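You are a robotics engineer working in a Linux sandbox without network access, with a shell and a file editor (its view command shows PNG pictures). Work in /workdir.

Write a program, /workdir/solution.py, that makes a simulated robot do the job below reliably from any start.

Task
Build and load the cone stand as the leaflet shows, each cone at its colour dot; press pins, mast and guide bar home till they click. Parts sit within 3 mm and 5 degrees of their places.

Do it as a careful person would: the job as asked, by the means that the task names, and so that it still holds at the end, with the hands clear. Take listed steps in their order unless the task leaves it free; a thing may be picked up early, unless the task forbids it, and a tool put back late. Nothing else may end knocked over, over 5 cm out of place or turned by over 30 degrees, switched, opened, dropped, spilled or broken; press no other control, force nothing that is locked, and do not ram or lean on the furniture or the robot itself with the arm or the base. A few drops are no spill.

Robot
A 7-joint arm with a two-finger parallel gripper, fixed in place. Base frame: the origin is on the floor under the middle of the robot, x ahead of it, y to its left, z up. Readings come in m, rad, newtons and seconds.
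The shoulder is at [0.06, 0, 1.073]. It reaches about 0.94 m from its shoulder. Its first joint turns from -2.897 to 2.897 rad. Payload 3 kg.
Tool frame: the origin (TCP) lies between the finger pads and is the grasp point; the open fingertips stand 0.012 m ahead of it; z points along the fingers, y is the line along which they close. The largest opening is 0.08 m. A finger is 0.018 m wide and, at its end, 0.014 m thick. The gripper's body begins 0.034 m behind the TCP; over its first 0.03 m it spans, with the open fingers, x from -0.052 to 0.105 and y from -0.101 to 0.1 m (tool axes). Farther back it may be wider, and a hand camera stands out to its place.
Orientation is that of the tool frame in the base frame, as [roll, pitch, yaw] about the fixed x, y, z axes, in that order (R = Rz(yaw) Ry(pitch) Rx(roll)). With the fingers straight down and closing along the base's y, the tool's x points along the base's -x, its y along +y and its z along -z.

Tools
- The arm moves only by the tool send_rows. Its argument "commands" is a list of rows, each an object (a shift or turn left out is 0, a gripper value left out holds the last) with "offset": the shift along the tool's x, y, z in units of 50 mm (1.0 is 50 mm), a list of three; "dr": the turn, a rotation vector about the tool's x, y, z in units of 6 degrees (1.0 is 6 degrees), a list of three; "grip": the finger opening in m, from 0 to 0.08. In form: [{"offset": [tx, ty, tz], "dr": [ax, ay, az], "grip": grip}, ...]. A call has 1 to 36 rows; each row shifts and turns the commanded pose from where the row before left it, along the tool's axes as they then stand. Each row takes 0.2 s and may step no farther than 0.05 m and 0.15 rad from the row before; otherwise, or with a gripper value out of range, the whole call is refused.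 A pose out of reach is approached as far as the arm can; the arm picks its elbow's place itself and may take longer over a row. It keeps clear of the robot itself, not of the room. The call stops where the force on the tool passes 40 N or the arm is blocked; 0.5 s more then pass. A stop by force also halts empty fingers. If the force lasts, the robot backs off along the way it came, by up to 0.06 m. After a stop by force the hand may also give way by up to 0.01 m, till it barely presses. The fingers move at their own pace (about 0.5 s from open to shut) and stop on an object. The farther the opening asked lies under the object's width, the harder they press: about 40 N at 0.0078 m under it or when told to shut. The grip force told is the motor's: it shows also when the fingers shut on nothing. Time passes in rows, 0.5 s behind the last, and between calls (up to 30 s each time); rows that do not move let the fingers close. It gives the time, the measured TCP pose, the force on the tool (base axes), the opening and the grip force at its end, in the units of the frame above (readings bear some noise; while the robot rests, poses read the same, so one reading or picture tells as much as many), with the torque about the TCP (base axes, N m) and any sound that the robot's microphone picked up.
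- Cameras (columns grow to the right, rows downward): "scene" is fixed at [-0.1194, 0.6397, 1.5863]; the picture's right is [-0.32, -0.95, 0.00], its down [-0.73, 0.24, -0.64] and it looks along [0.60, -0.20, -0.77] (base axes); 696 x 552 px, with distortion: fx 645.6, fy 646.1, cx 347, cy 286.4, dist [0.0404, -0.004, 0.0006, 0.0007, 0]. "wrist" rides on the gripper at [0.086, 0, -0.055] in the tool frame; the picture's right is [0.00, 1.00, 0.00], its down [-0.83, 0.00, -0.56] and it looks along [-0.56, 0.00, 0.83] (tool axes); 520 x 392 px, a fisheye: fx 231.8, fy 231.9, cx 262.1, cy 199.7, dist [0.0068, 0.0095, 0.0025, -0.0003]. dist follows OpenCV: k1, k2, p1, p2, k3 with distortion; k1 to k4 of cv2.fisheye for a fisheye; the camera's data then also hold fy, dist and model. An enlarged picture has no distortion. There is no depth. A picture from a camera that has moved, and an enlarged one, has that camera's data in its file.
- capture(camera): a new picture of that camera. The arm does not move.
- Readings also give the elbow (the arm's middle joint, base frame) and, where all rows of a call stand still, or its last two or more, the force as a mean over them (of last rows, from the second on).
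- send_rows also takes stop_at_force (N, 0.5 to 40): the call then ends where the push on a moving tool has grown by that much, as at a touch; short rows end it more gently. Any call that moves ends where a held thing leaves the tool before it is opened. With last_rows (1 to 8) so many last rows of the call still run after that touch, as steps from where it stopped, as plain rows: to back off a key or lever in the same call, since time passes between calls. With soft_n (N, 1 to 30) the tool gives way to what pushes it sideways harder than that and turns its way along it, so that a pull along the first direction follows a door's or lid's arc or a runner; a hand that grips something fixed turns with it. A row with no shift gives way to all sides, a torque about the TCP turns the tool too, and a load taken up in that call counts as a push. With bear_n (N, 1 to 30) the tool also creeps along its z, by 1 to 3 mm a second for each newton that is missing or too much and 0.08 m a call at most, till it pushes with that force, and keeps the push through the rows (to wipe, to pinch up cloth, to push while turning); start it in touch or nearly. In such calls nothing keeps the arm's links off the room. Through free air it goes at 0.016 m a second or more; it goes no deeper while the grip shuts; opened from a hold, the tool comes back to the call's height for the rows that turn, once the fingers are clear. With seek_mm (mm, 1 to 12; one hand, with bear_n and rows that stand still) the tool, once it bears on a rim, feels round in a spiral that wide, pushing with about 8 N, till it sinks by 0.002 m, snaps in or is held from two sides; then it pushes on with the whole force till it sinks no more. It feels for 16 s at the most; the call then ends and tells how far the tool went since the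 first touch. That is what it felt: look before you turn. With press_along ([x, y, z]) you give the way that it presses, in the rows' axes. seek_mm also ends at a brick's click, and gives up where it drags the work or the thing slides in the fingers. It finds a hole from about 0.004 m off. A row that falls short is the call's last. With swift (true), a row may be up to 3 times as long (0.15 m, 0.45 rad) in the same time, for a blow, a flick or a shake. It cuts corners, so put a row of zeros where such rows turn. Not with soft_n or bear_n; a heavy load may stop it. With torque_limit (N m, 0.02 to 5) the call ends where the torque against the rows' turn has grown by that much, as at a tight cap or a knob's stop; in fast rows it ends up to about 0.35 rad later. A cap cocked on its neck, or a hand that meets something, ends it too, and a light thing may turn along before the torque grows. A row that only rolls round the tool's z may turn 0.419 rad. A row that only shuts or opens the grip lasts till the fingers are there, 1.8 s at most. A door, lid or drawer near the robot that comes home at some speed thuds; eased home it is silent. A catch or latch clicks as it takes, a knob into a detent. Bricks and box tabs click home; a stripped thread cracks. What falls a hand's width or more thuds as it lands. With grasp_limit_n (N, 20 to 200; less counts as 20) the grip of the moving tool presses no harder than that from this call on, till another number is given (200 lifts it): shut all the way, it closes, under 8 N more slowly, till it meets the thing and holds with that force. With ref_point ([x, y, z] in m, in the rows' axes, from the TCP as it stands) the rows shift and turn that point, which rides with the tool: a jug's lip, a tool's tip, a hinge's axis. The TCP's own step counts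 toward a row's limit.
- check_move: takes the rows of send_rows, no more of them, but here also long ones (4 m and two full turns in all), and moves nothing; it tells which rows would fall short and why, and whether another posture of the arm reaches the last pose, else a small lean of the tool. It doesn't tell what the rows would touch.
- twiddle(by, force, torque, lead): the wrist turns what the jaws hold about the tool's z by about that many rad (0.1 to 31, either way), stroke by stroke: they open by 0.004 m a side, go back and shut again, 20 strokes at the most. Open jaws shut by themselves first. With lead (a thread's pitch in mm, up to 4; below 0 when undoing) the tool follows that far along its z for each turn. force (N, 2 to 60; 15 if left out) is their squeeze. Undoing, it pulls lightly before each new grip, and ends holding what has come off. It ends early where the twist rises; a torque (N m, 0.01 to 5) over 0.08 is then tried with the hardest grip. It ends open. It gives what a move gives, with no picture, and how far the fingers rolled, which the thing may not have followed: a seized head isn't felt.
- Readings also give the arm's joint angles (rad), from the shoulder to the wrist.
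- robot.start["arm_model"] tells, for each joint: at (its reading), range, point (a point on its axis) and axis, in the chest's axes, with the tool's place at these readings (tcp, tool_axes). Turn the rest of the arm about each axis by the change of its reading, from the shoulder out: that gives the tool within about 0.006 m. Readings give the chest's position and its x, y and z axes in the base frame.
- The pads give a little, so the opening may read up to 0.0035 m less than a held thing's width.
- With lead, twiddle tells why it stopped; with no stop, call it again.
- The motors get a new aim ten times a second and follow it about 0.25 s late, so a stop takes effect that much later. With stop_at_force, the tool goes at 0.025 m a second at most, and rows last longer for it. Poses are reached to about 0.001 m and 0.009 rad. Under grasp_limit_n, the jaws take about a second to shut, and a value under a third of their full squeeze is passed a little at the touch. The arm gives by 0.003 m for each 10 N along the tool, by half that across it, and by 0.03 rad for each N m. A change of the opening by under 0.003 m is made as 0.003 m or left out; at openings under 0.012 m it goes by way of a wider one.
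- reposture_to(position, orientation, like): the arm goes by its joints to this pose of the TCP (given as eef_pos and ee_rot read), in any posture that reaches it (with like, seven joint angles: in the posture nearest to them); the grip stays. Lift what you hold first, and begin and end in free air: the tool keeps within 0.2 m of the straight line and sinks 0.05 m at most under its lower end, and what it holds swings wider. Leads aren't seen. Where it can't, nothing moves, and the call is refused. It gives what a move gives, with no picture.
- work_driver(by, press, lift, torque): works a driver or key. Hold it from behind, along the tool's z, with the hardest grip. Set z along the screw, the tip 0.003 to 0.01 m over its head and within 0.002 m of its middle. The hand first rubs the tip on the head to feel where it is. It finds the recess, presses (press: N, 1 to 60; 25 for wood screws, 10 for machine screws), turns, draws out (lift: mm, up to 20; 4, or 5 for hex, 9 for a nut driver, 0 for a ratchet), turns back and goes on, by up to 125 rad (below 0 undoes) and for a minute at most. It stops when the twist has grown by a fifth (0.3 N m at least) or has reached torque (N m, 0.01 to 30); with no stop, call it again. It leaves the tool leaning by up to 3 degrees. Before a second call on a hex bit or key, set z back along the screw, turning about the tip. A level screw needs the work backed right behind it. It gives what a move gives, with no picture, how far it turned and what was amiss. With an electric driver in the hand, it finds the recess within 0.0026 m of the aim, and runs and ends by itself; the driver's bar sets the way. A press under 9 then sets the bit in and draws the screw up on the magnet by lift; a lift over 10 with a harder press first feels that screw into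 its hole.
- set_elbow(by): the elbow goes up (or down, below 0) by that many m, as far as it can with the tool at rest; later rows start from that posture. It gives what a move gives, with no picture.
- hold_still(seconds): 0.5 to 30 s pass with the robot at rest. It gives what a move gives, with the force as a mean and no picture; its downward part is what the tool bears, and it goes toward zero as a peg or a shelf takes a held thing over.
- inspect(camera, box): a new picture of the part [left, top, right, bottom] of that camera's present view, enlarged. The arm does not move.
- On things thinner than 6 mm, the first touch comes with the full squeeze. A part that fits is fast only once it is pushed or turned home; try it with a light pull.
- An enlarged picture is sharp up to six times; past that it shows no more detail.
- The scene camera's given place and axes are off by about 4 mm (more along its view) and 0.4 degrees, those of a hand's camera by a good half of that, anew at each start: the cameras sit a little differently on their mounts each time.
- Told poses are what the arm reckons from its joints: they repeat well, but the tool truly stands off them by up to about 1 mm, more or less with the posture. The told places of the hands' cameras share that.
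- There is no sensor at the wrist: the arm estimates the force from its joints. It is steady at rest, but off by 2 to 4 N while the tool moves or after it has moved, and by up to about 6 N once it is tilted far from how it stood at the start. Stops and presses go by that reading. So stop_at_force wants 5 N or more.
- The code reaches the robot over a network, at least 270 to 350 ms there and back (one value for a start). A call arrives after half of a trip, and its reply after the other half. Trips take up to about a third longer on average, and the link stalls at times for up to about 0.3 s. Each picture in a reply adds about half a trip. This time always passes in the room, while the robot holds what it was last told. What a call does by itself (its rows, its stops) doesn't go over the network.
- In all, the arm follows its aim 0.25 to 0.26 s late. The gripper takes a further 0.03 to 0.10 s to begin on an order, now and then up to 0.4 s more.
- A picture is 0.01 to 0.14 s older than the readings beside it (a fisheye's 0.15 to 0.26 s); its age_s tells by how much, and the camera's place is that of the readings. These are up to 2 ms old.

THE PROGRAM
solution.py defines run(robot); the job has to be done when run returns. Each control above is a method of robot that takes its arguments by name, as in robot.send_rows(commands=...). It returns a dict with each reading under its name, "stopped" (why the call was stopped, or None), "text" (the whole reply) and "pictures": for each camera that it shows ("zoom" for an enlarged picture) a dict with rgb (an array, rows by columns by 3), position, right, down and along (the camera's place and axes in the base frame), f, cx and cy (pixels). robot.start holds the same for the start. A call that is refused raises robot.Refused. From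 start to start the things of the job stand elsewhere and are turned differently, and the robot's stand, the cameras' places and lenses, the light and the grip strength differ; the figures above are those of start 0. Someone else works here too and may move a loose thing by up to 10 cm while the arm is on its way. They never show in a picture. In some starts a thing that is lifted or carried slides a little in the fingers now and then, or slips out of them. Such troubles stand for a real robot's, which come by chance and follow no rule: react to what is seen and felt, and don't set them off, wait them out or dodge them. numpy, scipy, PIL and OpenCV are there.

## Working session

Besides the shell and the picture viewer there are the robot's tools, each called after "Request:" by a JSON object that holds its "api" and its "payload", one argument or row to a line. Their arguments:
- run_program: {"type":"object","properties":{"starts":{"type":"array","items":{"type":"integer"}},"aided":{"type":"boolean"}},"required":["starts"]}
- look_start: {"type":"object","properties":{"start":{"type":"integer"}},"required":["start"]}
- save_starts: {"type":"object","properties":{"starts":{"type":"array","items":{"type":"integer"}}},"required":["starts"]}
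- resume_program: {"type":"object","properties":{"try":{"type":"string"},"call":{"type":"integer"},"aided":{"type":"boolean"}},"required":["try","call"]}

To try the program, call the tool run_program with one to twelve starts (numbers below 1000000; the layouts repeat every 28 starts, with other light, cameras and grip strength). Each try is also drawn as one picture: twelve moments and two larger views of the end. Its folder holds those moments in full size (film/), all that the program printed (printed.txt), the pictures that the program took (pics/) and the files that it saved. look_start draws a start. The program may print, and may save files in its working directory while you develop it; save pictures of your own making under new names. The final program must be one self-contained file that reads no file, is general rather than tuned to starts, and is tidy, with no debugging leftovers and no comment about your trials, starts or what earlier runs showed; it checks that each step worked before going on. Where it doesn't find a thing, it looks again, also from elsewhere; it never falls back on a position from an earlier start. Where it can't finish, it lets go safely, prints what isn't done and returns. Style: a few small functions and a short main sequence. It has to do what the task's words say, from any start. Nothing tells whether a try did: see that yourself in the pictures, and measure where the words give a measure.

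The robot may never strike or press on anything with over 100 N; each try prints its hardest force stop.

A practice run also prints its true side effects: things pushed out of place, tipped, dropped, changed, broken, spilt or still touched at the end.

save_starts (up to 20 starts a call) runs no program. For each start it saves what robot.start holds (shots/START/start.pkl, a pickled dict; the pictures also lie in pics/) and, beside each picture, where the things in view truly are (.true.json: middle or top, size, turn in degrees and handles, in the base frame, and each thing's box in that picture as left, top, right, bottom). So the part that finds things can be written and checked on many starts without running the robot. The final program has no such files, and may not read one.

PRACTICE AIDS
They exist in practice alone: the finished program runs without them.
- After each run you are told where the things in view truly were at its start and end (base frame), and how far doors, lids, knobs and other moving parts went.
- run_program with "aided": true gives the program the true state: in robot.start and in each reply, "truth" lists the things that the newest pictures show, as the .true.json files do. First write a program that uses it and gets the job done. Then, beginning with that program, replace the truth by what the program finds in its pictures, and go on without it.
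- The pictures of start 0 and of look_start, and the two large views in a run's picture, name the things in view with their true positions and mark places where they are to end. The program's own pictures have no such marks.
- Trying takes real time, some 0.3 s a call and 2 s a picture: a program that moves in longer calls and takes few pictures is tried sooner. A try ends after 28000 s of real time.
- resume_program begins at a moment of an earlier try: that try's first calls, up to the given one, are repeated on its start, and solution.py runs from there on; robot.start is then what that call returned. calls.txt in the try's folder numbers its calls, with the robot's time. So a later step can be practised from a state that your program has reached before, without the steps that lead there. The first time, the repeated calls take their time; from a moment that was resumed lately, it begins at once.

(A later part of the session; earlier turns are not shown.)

```bash
cd /workdir && cat src/40_fit.py src/50_arm.py src/60_base.py
```

```text
# ---------------------------------------------------------------- fitting outlines to pictures

STEPS = np.arange(-12, 13)


def outline(shape, pose, view):
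    """The edge points that a camera sees, and their outward normals across the line of sight."""
    sight = pose.inv(view.pose.p) - shape.at
    a, b = (shape.face_a * sight).sum(1) > 0, (shape.face_b * sight).sum(1) > 0
    keep = np.flatnonzero(((a != b) & shape.convex) | (a & b & shape.sharp))
    keep = keep[view.shows(view.pixels(pose(shape.at[keep])))]
    normal = unit(np.cross(shape.along[keep], sight[keep]))
    normal *= np.where(((shape.face_a[keep] + shape.face_b[keep]) * normal).sum(1) < 0, -1, 1)[:, None]
    return pose(shape.at[keep]), normal @ pose.R.T


def edge_strength(view, points, normals, step):
    """Edges met across each outline point: their offsets (in steps) and strengths (0 to 1)."""
    at = view.pixels(points)
    across = view.pixels(points + normals * step) - at
    image = view.blurred(0.6 * np.median(np.linalg.norm(across, axis=1)))
    line = at[:, None] + across[:, None] * np.arange(STEPS[0] - 2, STEPS[-1] + 3)[:, None]
    aside = across[:, None, ::-1] * (1.5, -1.5)
    left, right = sample(image, line + aside), sample(image, line - aside)
    seen = (left + right + sample(image, line)) / 3
    level = np.sqrt(np.median(seen.mean(2), axis=1)[:, None] / 128 + 0.1)
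    change = np.linalg.norm(seen[:, 2:] - seen[:, :-2], axis=2) / level
    slant = np.linalg.norm(left - right, axis=2)[:, 1:-1] / level
    before, here, after = change[:, :-2], change[:, 1:-1], change[:, 2:]
    offset = STEPS + np.clip((after - before) / (2 * np.maximum(2 * here - before - after, 1e-6)), -0.5, 0.5)
    clear = np.maximum(here - slant[:, 1:-1], 0) ** 2
    return offset, clear / (clear + 12 ** 2) * (here >= before) * (here > after)


def best_step(slopes, offsets, strengths, so_far, wide):
    """The step of the pose that brings most outline points onto edges, and how well each then lies on one."""
    table = np.pad(np.minimum(ndimage.gaussian_filter1d(strengths, 1, axis=1, mode="constant"), 0.4), ((0, 0), (1, 1)))

    def best(tries):
        index = np.clip(np.round(tries @ slopes.T) - STEPS[0] + 1, 0, len(STEPS) + 1).astype(int)
        return tries[(table[np.arange(len(table)), index].mean(1) - 0.002 * ((so_far + tries) ** 2).sum(1)).argmax()]

    def near(width):
        return strengths * np.exp(-0.5 * ((offsets - (slopes @ step)[:, None]) / width) ** 2)

    step, random = np.zeros(6), np.random.default_rng(0)
    for scale in np.array([1, 0.5, 0.25])[:3 * wide] * min(1, 9 / np.abs(slopes).sum(1).mean()):
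        step = best(np.r_[[step], step + random.normal(size=(400, 6)) * scale])
    for way in np.linalg.eigh(slopes.T @ slopes)[1].T[::-1]:
        step = best(step + np.linspace(-8, 8, 17)[:, None] * way / max(np.abs(slopes @ way).max(), 5))
    for width in (2, 1.5, 1.5, 1, 1, 1):
        pull = near(width)
        weight = pull.sum(1) / (pull.sum(1) + 0.3) / (4 * width ** 2)
        aim = (pull * offsets).sum(1) / (pull.sum(1) + 1e-9)
        step = np.linalg.solve((slopes.T * weight) @ slopes + np.eye(6), slopes.T @ (weight * aim) - so_far)
    return step, near(2).max(1)


def fit(shape, guess, views, frame, shifts, turns, finest=0.15 * MM):
    """The pose that lays the outline on the pictures' edges, and the share of it that found one.

    The guess may be off by about `shifts` (mm) along and `turns` (degrees) round the axes of `frame`.
    """
    spread, total = np.r_[np.multiply(shifts, MM), np.multiply(turns, DEG)], np.zeros(6)
    local = frame.inv @ guess
    sway = np.linalg.norm(np.cross(local(shape.at)[::7, None], np.diag(spread[3:])), axis=2).max()
    pitch = max(np.linalg.norm(spread[:3]) + sway, 4 * finest) / 6
    for stage, pitch in enumerate([pitch, *np.geomspace(pitch, finest, 2 + int(np.log2(max(pitch / finest, 1))))]):
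        now, found = frame.nudged(total * spread), []
        for view in views:
            at, normal = outline(shape, now @ local, view)
            if len(at):
                slopes = np.c_[normal @ now.R, np.cross(at - now.p, normal) @ now.R] * spread / pitch
                found.append((slopes, *edge_strength(view, at, normal, pitch)))
        if sum(len(one[0]) for one in found) < 20:
            return guess, 0.0
        step, on_edge = best_step(*map(np.concatenate, zip(*found)), total, stage < 2)
        total = total + step
    return frame.nudged(total * spread) @ local, float(on_edge.sum() / (len(on_edge) + 30))


def refit(part, views, shifts, turns, finest=0.15 * MM):
    """The part where the pictures show it, and how well it fits.  It may be off across, up and in its lean."""
    frame = Pose(part.middle, turn(Z * yaw_of(part.pose.R)))
    spin = 0 if part.kind.round and part.pose.axis[2] > 0.95 else turns[1]
    shape = part.kind.shape
    if part.kind.sunk and part.pose.axis[2] > 0.95:
        shape = Shape(shape.skin, *(column[shape.at[:, 2] > part.kind.sunk] for column in shape[1:]))
    pose, quality = fit(shape, part.pose, views, frame, (shifts[0], shifts[0], shifts[1]),
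                        (turns[0], turns[0], spin), finest)
    return Part(part.kind, pose), quality


# ---------------------------------------------------------------- the arm

LENS = Pose((0.086, 0, -0.055), np.c_[Y, turn(Y * -34.2 * DEG) @ -X, turn(Y * -34.2 * DEG) @ Z])
PALM = block((-21, 21), (-102, 102), (-100, -34), 6)
HAND = np.r_[PALM, block((-32, 32), (-102, 102), (-100, -60), 8), block((-52, -31), (-18, 18), (-85, -47), 6),
             block((75, 107), (-14, 14), (-80, -47), 6), block((30, 80), (-6, 6), (-100, -66), 6),
             block((-46, 46), (-65, 90), (-160, -100), 10), block((-48, 48), (-48, 48), (-270, -160), 12)]
FINGER = np.r_[block((-9.5, 9.5), (0, 14), (-8, 12), 4), block((-10.5, 10.5), (0, 26), (-36, -8), 4)]
BALL = unit(block((-1, 1), (-1, 1), (-1, 1), 0.3))


def fingers(opening):
    return [(FINGER + Y * opening / 2) * (1, side, 1) for side in (1, -1)]


def facing(yaw, tilt=0.0):
    """Tool axes with the fingers down, the camera looking toward `yaw` and the tips swung that way by `tilt`."""
    return turn(Z * yaw) @ turn(Y * (np.pi - tilt))


def yaw_of(R):
    return np.arctan2(-R[0, 1], R[1, 1])


def wrapped(a):
    return (a + np.pi) % (2 * np.pi) - np.pi


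class Joints:
    """The arm's joints: they tell in advance which poses it reaches, and where its wrist then is."""

    def __init__(self, start):
        model = start["arm_model"]
        chest = Pose(start["chest position"], np.transpose(start["chest axes"]))
        self.at, (self.low, self.high) = np.array(model["at"]), np.transpose(model["range"]) + [[0.1], [-0.1]]
        self.low[3] = 0.75  # the elbow keeps a little bend
        self.points, self.axes = chest(model["point"]), np.array(model["axis"]) @ chest.R.T
        self.tool = chest @ Pose(model["tcp"], np.transpose(model["tool_axes"]))

    def bearing(self, pose):
        return np.arctan2(*(pose.p - self.points[0])[1::-1])

    def twist(self, pose):
        """Roughly the last joint's angle at a pose."""
        middle = (self.low[6] + self.high[6]) / 2
        return middle + wrapped(self.bearing(pose) - yaw_of(pose.R) - middle)

    def forward(self, q):
        R, p, points, axes = np.tile(np.eye(3), (len(q), 1, 1)), np.zeros((len(q), 3)), [], []
        for j in range(7):
            axes.append(R @ self.axes[j])
            points.append(R @ self.points[j] + p)
            step = Rotation.from_rotvec(axes[j] * (q[:, j:j + 1] - self.at[j])).as_matrix()
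            R, p = step @ R, np.einsum("nij,nj->ni", step, p - points[j]) + points[j]
        return R @ self.tool.p + p, R @ self.tool.R, np.stack(points, 1), np.stack(axes, 1)

    def solve(self, poses):
        """For each pose: whether it is reached, the joint angles, and points on the wrist."""
        goal_p, goal_R = np.array([pose.p for pose in poses]), np.array([pose.R for pose in poses])
        q = np.array([(self.bearing(pose), 0.3, 0, 1.8, 0, 1.0, self.twist(pose)) for pose in poses])
        for _ in range(20):
            p, R, points, axes = self.forward(q)
            miss = np.c_[goal_p - p, 0.3 * Rotation.from_matrix(goal_R @ R.swapaxes(1, 2)).as_rotvec()]
            J = np.concatenate([np.cross(axes, p[:, None] - points), 0.3 * axes], 2)
            step = (J @ np.linalg.solve(J.swapaxes(1, 2) @ J + 2e-4 * np.eye(6), miss[..., None]))[..., 0]
            q = np.clip(q + step / np.maximum(np.abs(step).max(1, keepdims=True) / 0.4, 1), self.low, self.high)
        wrist = [points[:, 5, None] + axes[:, 5, None] * side + 0.055 * BALL for side in (-0.06, 0, 0.06)]
        return np.linalg.norm(miss, axis=1) < 1.5 * MM, q, np.concatenate(wrist, 1)

    def line(self, a, b, step=0.04):
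        """Poses that ease from a to b in a straight line, turning the way that the last joint allows."""
        spin = wrapped(self.bearing(b) - self.bearing(a)) - self.twist(b) + self.twist(a)
        lean = Rotation.from_matrix(a.R.T @ turn(-Z * spin) @ b.R).as_rotvec()
        rows = max(np.linalg.norm(b.p - a.p), 0.3 * (abs(spin) + np.linalg.norm(lean))) / step
        pace = np.ones(max(int(np.ceil(rows)), 1) + (rows > 1.5))
        if len(pace) > 2:
            pace[[0, -1]] = 0.5
        return [Pose(a.p + (b.p - a.p) * t, turn(Z * spin * t) @ a.R @ turn(lean * t))
                for t in np.cumsum(pace) / pace.sum()]


def as_rows(path):
    steps = [a.inv @ b for a, b in zip(path, path[1:])]
    return [{"offset": (s.p / 0.05).tolist(), "dr": (Rotation.from_matrix(s.R).as_rotvec() / (6 * DEG)).tolist()}
            for s in steps]


class Arm:
    """Moves the tool and takes pictures.  `pose` is where the tool was last sent, as the wrist camera tells it."""

    def __init__(self, robot):
        self.robot, self.reading, self.joints = robot, robot.start, Joints(robot.start)
        self.fisheye, self.mount = View(robot.start["pictures"]["wrist"]), np.zeros(6)
        self.offset, self.clicked = Pose((0, 0, 0)), False
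        self.pose = self.measured

    @property
    def measured(self):
        return self.offset @ Pose(self.reading["eef_pos"], Rotation.from_euler("xyz", self.reading["ee_rot"]).as_matrix())

    @property
    def opening(self):
        return self.reading["gripper_width"]

    def follow(self, path, grip=None, **options):
        """Run through the poses; False if something stopped the tool on the way."""
        for first in range(0, len(path), 36):
            part = path[first:first + 36]
            rows = as_rows([self.pose, *part])
            if grip is not None:
                rows[0]["grip"] = float(grip)
            self.reading = self.robot.send_rows(commands=rows, **options)
            self.clicked |= "snap" in str(self.reading.get("heard"))
            if self.reading["stopped"] or any("out of reach" in key for key in self.reading):
                self.pose = self.measured
                return False
            self.pose = part[-1]
        return True

    def go(self, *stops, **options):
        """Move in straight lines from stop to stop, and come to rest at each."""
        legs = zip((self.pose, *stops), stops)
        return self.follow([pose for a, b in legs for pose in [*self.joints.line(a, b), b]], **options)

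    def ease(self, *stops, **options):
        """Like `go`, but making up for how far the tool now stands off."""
        self.pose = self.measured
        return self.go(*stops, **options)

    def grip(self, opening):
        self.follow([self.pose] * 4, grip=opening)

    def look(self, points=None):
        """A wrist picture, enlarged round the points if some are given and in view."""
        low = high = [0, 0]
        if points is not None:
            self.fisheye.pose = (self.pose @ LENS).nudged(self.mount)
            pixels, size = self.fisheye.pixels(points), self.fisheye.hidden.shape[::-1]
            low, high = np.clip([pixels.min(0) - 5, pixels.max(0) + 5], 0, size).astype(int).tolist()
        if min(np.subtract(high, low)) < 10:
            view = View(self.robot.capture(camera="wrist")["pictures"]["wrist"], self.mount)
        else:
            view = View(self.robot.inspect(camera="wrist", box=low + high)["pictures"]["zoom"], self.mount)
        self.pose = view.told @ LENS.inv
        self.offset = self.pose @ self.measured.inv @ self.offset
        for body in [PALM, *fingers(self.opening)]:
            view.hide(self.pose(body))
        return view


# ---------------------------------------------------------------- finding the base

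MARKS = np.r_[HOLES, DOTS]


def spots(view, size):
    """Pixels of the round spots, about `size` pixels wide, that stand out from a plain ground."""
    ground = cv2.medianBlur(view.rgb, 2 * int(1.5 * size) + 1)
    depth = 1 - (view.blurred(0.7) / (ground + 1.0)).min(-1)
    labels, found = ndimage.label(depth > 0.22)[0], [np.zeros((0, 2))]
    for number, box in enumerate(ndimage.find_objects(labels), 1):
        spot = labels[box] == number
        if 0.1 < spot.sum() / size ** 2 < 3 and spot.mean() > 0.55:
            weight = np.clip(depth[box] / np.percentile(depth[box][spot], 40) - 0.2, 0, 0.6)
            y, x = ndimage.center_of_mass(weight * ndimage.binary_dilation(spot))
            found.append([(x + box[1].start, y + box[0].start)])
    return np.concatenate(found)


def find_marks(view, height):
    """The base's rough pose from one picture and the pixels of its marks (nan where not seen), or None."""
    middle = view.on_level(np.array([view.rgb.shape[1::-1]]) / 2, height)
    pixels = spots(view, min(9 * MM * view.f[0] / view.pose.inv(middle)[0, 2], 40))
    places = view.on_level(pixels, height)
    colours = sample(view.blurred(0.7), pixels[None])[0].max(1) if len(pixels) else []
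    best, most = None, 6
    for a, b in itertools.permutations(places, 2):
        scale = np.linalg.norm(b - a) / np.linalg.norm(HOLES[3] - HOLES[0])
        if abs(scale - 1) < 0.08:
            base = Pose((a + b) / 2, np.c_[unit(b - a), np.cross(Z, unit(b - a)), Z])
            local = base.inv(places) / scale
            base.p = view.pose.p + (base.p - view.pose.p) / scale
            misses, index = cKDTree(local).query(MARKS)
            seen, on_base = misses < 4 * MM, (np.abs(local[:, :2]) < (0.145, 0.038)).all(1).sum()
            worth = 1.5 * seen.sum() - 0.5 * on_base
            if worth >= most and colours[index[:4]].mean() < colours[index[4:]].mean():
                best, most = (base, np.where(seen[:, None], pixels[index], np.nan)), worth
    return best


def measure_base(guess, sightings):
    """The base's pose and how the camera sits on its mount, from the marks seen from several sides."""
    def base_at(x):
        return guess.nudged(np.r_[x[6:9], 0, 0, x[9]])

    def misses(x):
        marks, errors = base_at(x)(MARKS), []
        for view, pixels in sightings:
            view.pose = view.told.nudged(x[:6])
            errors.append((view.pixels(marks) - pixels) / view.f * view.pose.inv(marks)[:, 2:])
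        return np.r_[np.nan_to_num(np.ravel(errors)) / MM, x[:6] / 0.02]

    x = least_squares(misses, np.zeros(10), loss="soft_l1", f_scale=0.3, x_scale=MM).x
    return base_at(x), x[:6], np.percentile(np.abs(misses(x)), 90) * MM
```

```bash
cd /workdir && cat src/70_survey.py src/80_plan.py src/85_bench.py
```

```text
# ---------------------------------------------------------------- finding things on the table

def tints(view, base):
    """A picture's colours in the terms of COLOURS."""
    logs = np.log(view.blurred(0.7) + 8)
    board = view.pixels(base(grid(np.arange(-0.38, 0.38, 0.01), np.arange(-0.14, 0.16, 0.01), [BOARD])))
    logs -= np.median(sample(logs, board[None])[0, view.shows(board)], axis=0)
    return logs @ np.array([[1, -1, 0], [0, -1, 1], [1 / 3, 1 / 3, 1 / 3]], "f4").T


def likeness(tint, colour):
    middle, tolerance = np.array(COLOURS[colour], "f4")
    return np.exp(-0.7 * np.square(np.square((tint - middle) / tolerance)).sum(-1))


class Volume:
    """The space over the table, and the colour that each cell of it has in pictures from several sides."""
    CELL, CORNER, SIZE = 5 * MM, np.array([-0.56, -0.24, TABLE]), (240, 130, 28)

    def __init__(self, base, views):
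        self.base, self.layers = base, []
        self.cells = self.CORNER + self.CELL * np.moveaxis(np.indices(self.SIZE), 0, -1)
        points = base(self.cells.reshape(self.SIZE[0], -1, 3))
        for view in views:
            pixels = view.pixels(points).astype("f4")
            weight = view.shows(pixels) * 0.3 / np.linalg.norm(points - view.pose.p, axis=-1)
            self.layers.append((view, tints(view, base), pixels, weight.astype("f4").reshape(self.SIZE)))

    def votes(self, colour):
        return np.array([sample(likeness(tint, colour), pixels).reshape(self.SIZE) * (weight > 0)
                         for _, tint, pixels, weight in self.layers])

    def like(self, colour):
        weights = np.array([layer[-1] for layer in self.layers])
        return (self.votes(colour) * weights).sum(0) / (0.3 + weights.sum(0))

    def search(self, like, inside, outside, rests, least):
        """Poses, best first, that put the points `inside` on high values of `like` and those `outside` on low ones."""
        like = np.pad(np.moveaxis(like, 2, 0), ((0, 0), (60, 60), (60, 60)), "edge")

        def mean_at(points):
            index = np.round((points - Z * TABLE) / self.CELL).astype(int) + (60, 60, 0)
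            return sum(like[np.clip(k, 0, len(like) - 1), i:i + self.SIZE[0], j:j + self.SIZE[1]]
                       for i, j, k in index) / len(index)

        worth = np.array([mean_at(rest(inside)) - mean_at(rest(outside)) for rest in rests])
        best = worth.max(0)
        peaks = np.argwhere((best == ndimage.maximum_filter(best, 9)) & (best > least))
        return [self.base @ rests[worth[:, i, j].argmax()].shifted(self.cells[i, j, 0] * (1, 1, 0))
                for i, j in sorted(peaks, key=lambda peak: -best[tuple(peak)])]

    def guesses(self, kind, count):
        """Where parts of a kind seem to stand or lie, going by their colour."""
        like, levels, yaws = self.like(kind.colour), (BOARD, TABLE), [turn(Z * a * DEG) for a in range(0, 360, 10)]
        if kind is BAR:
            along, top = np.arange(-0.125, 0.126, 0.01), [0.025]
            inside = grid(along, [0], top)
            outside = np.r_[grid(along, (-0.015, 0.015), top), grid([-0.14, 0.14] * 8, [0], top)]
            ways = [[Pose(Z * z, turn(Z * a * DEG)) for z in levels for a in range(0, 180, 4)]]
            like, count = like * (np.abs(self.cells[..., :2]) > (0.17, 0.055)).any(-1), 1
        else:
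            some = np.random.default_rng(0).choice(len(kind.shape.at), 80)
            at, outward = kind.shape.at[some], unit(kind.shape.face_a + kind.shape.face_b)[some]
            inside, outside = at - 3 * MM * outward, at + 10 * MM * outward
            lying = [Pose(Z * (z + kind.width / 2), R @ turn(X * np.pi / 2)) @ Pose(-Z * kind.length / 2)
                     for z in levels for R in yaws]
            ways = [[Pose(Z * z) for z in levels], lying][:1 if kind is PAD else 2]
        return [Part(kind, pose) for rests in ways for pose in self.search(like, inside, outside, rests, 0.12)[:count]]

    def cones_by_dots(self):
        """The kinds of cone in the order of the coloured dots."""
        white = np.array(COLOURS["white"][0])
        seen = np.median([sample(tint, view.pixels(self.base(DOTS))[None])[0] for view, tint, _, _ in self.layers], 0)
        return max(itertools.permutations(CONES), key=lambda order: (
            unit((seen - white)[:, :2]) * unit(([COLOURS[kind.colour][0] for kind in order] - white)[:, :2])).sum())

    def furniture(self):
        """Points on top of the leaflet and the basket, which are found by how they cover the table."""
        x, y = np.moveaxis(self.cells[..., 0, :2], -1, 0)
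        covered = (1 - self.votes("table").max(0)[..., 0]) * ((np.abs(x) > 0.395) | (y > 0.175)) * (y > 0)
        basket = covered * (self.like("green")[..., :16].max(2) > 0.4) > 0.5
        basket = ndimage.binary_opening(ndimage.binary_closing(basket, iterations=3), np.ones((12, 12)))
        tops = self.cells[basket, 0][:, None] + block((-4, 4), (-4, 4), (99, 100), 2)
        rests = [Pose(Z * TABLE, turn(Z * a * DEG)) for a in range(-30, 31, 2)]
        along = np.arange(-0.2, 0.21, 0.01)
        leaflet = self.search((covered * ~basket * (np.abs(x) < 0.4))[..., None], grid(along, (0.008, 0.03), [0]),
                              np.r_[grid(along, [-0.008], [0]), grid((-0.22, 0.22), (0.01, 0.02, 0.03, 0.04), [0])],
                              rests, 0.25)
        sheet = block((-215, 215), (0, 305), (0, 1), 1.5) @ turn(X * 60 * DEG).T
        return np.concatenate([self.base(tops.reshape(-1, 3)), *(pose(sheet) for pose in leaflet[:1])])


def variants(part):
    """Poses that look much alike by colour: a holder at every lean, the bar slid along itself."""
    if part.kind is BAR:
        return [Part(BAR, part.pose @ Pose(X * shift * MM)) for shift in (-30, -15, 15, 30)]
    axes = [turn(Z * around) @ turn(Y * lean) for lean in np.arange(0, 181, 40) * DEG
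            for around in np.linspace(0, 2 * np.pi, max(round(9 * np.sin(lean)), 1), endpoint=False)]
    return [Part(part.kind, Pose(part.middle, R) @ Pose(-Z * part.kind.length / 2)) for R in axes]


def recognise(guess, views):
    """The part that fits best near a guess, and how well."""
    finest, lean = 0.4 * MM, 1 if guess.kind is BAR else 5
    found = [refit(guess, views, (4, 4), (lean, 6), finest)]
    if guess.kind in (HOLDER, BAR) and 0.1 < found[0][1] < 0.33:
        lean = lean if guess.kind is BAR else 15
        found += [refit(other, views, (4, 3), (lean, lean), finest) for other in variants(found[0][0])]
    return max(found, key=lambda one: one[1])


def find(homes, guesses, views, ground, taken):
    """The parts that fit well near the guesses, best first.  They neither float nor stand in each other."""
    found = [refit(home, views, (1.5, 0.3), (0.5, 1), 0.4 * MM) for home in homes]
    for guess in guesses:
        if not any(quality > 0.2 + 0.1 * (part.kind is HOLDER) and same_place(part, guess) for part, quality in found):
            found.append(recognise(guess, views))
    chosen = []
    for part, quality in sorted(found, key=lambda one: -one[1]):
        rests = ground.lift(part.skin, 2 * MM) > -6 * MM
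        if quality > 0.13 and rests and not any(same_place(part, other) for other in chosen + taken):
            chosen.append(part)
    return chosen


def same_place(a, b):
    return a.kind is b.kind and np.linalg.norm(a.middle - b.middle) < 0.03


# ---------------------------------------------------------------- planning

class Relief:
    """The height of all that stands on the table."""
    CELL, CORNER, SIZE = 2 * MM, np.array([-0.7, -0.5]), np.array([700, 550])

    def __init__(self, base, points):
        self.base, self.top, self.widened = base, np.full(self.SIZE, TABLE, "f4"), {}
        points = base.inv(points)
        np.maximum.at(self.top, self.index(points), points[:, 2])

    def index(self, points):
        return tuple(np.clip((points[:, :2] - self.CORNER) / self.CELL, 0, self.SIZE - 1).astype(int).T)

    def lift(self, points, margin):
        """How far the points must be raised to be over all that comes within `margin` of them."""
        if margin not in self.widened:
            disc = cv2.getStructuringElement(cv2.MORPH_ELLIPSE, (2 * round(margin / self.CELL) + 1,) * 2)
            self.widened[margin] = cv2.dilate(self.top, disc)
        points = self.base.inv(points)
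        return (self.widened[margin][self.index(points)] - points[:, 2]).max()


def hand(opening):
    """Points on the hand, with some room to spare ahead of its body."""
    return np.concatenate([HAND + 2 * MM * Z, *fingers(opening)])


Choice = namedtuple("Choice", "cost pose rise")


def best_pose(joints, relief, poses, body, give):
    """Of the tool poses, raised by at most `give` where need be, the one with most room and the easiest posture."""
    choices = []
    for pose in poses:
        points = pose(body)
        rise = max(relief.lift(points, 4 * MM) + 2 * MM, 0)
        if rise <= give:
            tight = sum(relief.lift(points, margin * MM) > rise - MM for margin in (6, 8, 10))
            choices.append(Choice(0.4 * tight + rise / (give + MM), pose.shifted(Z * rise), rise))
    if choices:
        reached, q, wrists = joints.solve([choice.pose.shifted(Z * up) for up in (0, 0.1) for choice in choices])
        cramp = np.maximum(0.35 - np.minimum(q - joints.low, joints.high - q), 0).sum(1)
        effort = np.where(reached, 2 * cramp + 0.05 * q[:, 6] ** 2, np.inf).reshape(2, -1).max(0)
        choices = [choice._replace(cost=choice.cost + more) for choice, more, wrist in zip(choices, effort, wrists)
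                   if more < np.inf and relief.lift(wrist, 10 * MM) < -10 * MM]
    return min(choices, key=lambda choice: choice.cost, default=Choice(np.inf, None, 0))


def plan_release(joints, relief, load, seat):
    """The tool pose at which to let go of the load, a part in the tool's frame, so that it ends on its seat."""
    kind = load.kind
    poses = [seat @ spin @ load.pose.inv for spin in kind.spins]
    return best_pose(joints, relief, poses, hand(kind.opening), kind.slide)


def plan_grasp(joints, relief, part, seat):
    """The tool pose at which to take a part so that it can be set on its seat; the straighter the better."""
    kind, best = part.kind, Choice(np.inf, None, 0)
    holds = itertools.product(range(-60, 61, 10), kind.rolls, kind.sides)
    for cost, tilt, roll, side in sorted(((t / 25) ** 2 + abs(r) / 8, t, r, s) for t, r, s in holds):
        if cost >= best.cost:
            break
        hold = Pose(Z * kind.grip, turn(Z * side * DEG) @ facing(0, tilt * DEG))
        poses = [pose @ spin @ hold.nudged(np.r_[0, 0, 0, X * roll * DEG]) for pose in part.ends for spin in kind.spins]
        grasp = best_pose(joints, relief, [pose for pose in poses if pose.axis[2] < -0.45], hand(kind.opening), 6 * MM)
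        if cost + grasp.cost < best.cost:
            cost += grasp.cost + plan_release(joints, relief, Part(kind, hold.inv), seat).cost
            best = min(best, grasp._replace(cost=cost), key=lambda choice: choice.cost)
    return best


def free_spot(relief, kind):
    """A place on the board, near the base, where a part can stand with room for the hand all round."""
    body = np.r_[kind.shape.skin, Pose(Z * kind.grip, facing(0))(hand(kind.opening))]
    places = sorted(grid(np.arange(-0.36, 0.37, 0.02), np.arange(-0.12, 0.14, 0.02), [BOARD]), key=np.linalg.norm)
    for margin, place, yaw in itertools.product((30, 12), places, (0, 90, 45, 135)):
        spot = relief.base @ Pose(place, turn(Z * yaw * DEG))
        over_board = (np.abs(relief.base.inv(spot(kind.shape.at))[:, :2]) < (0.39, 0.16)).all()
        if over_board and relief.lift(spot(body), margin * MM) < MM:
            return spot
    raise Trouble("there is no free place on the board")


def route(joints, relief, start, goal, body):
    """Stops on a way that goes straight up, across well over all loose things, and straight down."""
    hub = relief.base(-0.06 * Y)
    for floor, detour in itertools.product((0.1, 0), ([], [Pose(hub, start.R), Pose(hub, goal.R)])):
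        level = [Pose(pose.p * (1, 1, 0), pose.R) for pose in (start, *detour, goal)]
        bodies = [pose(body) for a, b in zip(level, level[1:]) for pose in [a, *joints.line(a, b, 0.01)]]
        height = max(start.p[2], goal.p[2], *(relief.lift(points, 14 * MM) + 12 * MM for points in bodies),
                     hub[2] + floor - min(points[:, 2].min() for points in bodies))
        stops = [*(pose.shifted(Z * height) for pose in level), goal]
        if joints.solve([pose for a, b in zip(stops, stops[1:]) for pose in joints.line(a, b)])[0].all():
            return stops
    raise Trouble("the arm has no clear way there")


# ---------------------------------------------------------------- keeping track of the table

# Places over the base from which the whole board is seen: x and y in mm, and the hand's yaw and tilt in degrees.
STATIONS = [(-150, 20, 15, 0), (-280, -90, 65, 0), (-90, -100, 90, 10), (100, -110, 90, 20), (290, -90, 115, 0),
            (150, 20, 200, 0)]
COUNTS = {PIN: 4, PAD: 4, HOLDER: 4, **dict.fromkeys(CONES, 1), MAST: 1, BAR: 1}
HOMES = {PIN: RACK, PAD: PEGS, MAST: [STAND]}


class Bench:
    """Knows where the base, the loose and the fitted parts and the furniture are, and steers the arm among them."""

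    def __init__(self, robot):
        self.arm, self.base, self.cones = Arm(robot), None, None
        self.loose, self.fitted, self.furniture = [], [], np.zeros((0, 3))

    def relief(self, planned=()):
        parts = [part.skin for part in (*self.loose, *self.fitted, *planned)]
        return Relief(self.base, np.concatenate([self.base(FIXTURES), self.furniture, *parts]))

    def travel(self, goal, load=None, **options):
        body = hand(0.08) if load is None else np.r_[hand(self.arm.opening), load.skin]
        if not self.arm.go(*route(self.arm.joints, self.relief(), self.arm.pose, goal, body), **options):
            raise Trouble("the arm was stopped on its way")

    def tour(self):
        for x, y, yaw, tilt in STATIONS:
            self.travel(self.base @ Pose(np.array([x, y, 250]) * MM, facing(yaw * DEG, tilt * DEG)), grip=0.08)
            yield

    def set_up(self):
        """Find the base, measure it and the camera's mount from several sides, and take stock."""
        scene = View(self.arm.robot.start["pictures"]["scene"])
        self.base = find_marks(scene, 0.77)[0]
        sightings, views = [], []
        for _ in self.tour():
            views.append(self.arm.look())
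            close = self.arm.look(self.base(grid((-0.14, 0.14), (-0.05, 0.02), [0])))
            sightings += [(close, found[1]) for found in [find_marks(close, self.base.p[2])] if found]
        self.base, self.arm.mount, error = measure_base(self.base, sightings)
        note("base", self.base.p * 1e3, len(sightings), error * 1e3)
        for view in views:
            view.pose = view.told.nudged(self.arm.mount)
        volume = Volume(self.base, views)
        self.furniture, self.cones = volume.furniture(), volume.cones_by_dots()
        self.take_stock(volume, views)

    def survey(self):
        views = [self.arm.look() for _ in self.tour()]
        self.take_stock(Volume(self.base, views), views)

    def take_stock(self, volume, views):
        keep("survey", views, self.base)
        self.loose, ground = [], Relief(self.base, self.base(FIXTURES))
        for kind, count in COUNTS.items():
            count -= sum(part.kind is kind for part in self.fitted)
            if count:
                homes = [Part(kind, self.base @ Pose(home)) for home in HOMES.get(kind, [])]
                guesses = volume.guesses(kind, COUNTS[kind] + 1) if kind.colour else []
                self.loose += find(homes, guesses, views, ground, self.fitted)[:count]
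        note("stock", *[part.kind.name[:3] + "(%.0f,%.0f,%.0f|%.0f)" % (*self.base.inv(part.pose.p) * 1e3, angle(part.pose.axis, Z) / DEG) for part in self.loose])

    def steps(self):
        """For each step of the leaflet, its parts as they are to end."""
        rows = [*(zip([kind] * 4, HOLES) for kind in (PIN, PAD, HOLDER)), zip(self.cones, HOLES), [(MAST, SOCKET)],
                [(BAR, SOCKET)]]
        return [[Part(kind, self.base @ Pose(place + Z * kind.seat)) for kind, place in row] for row in rows]
```

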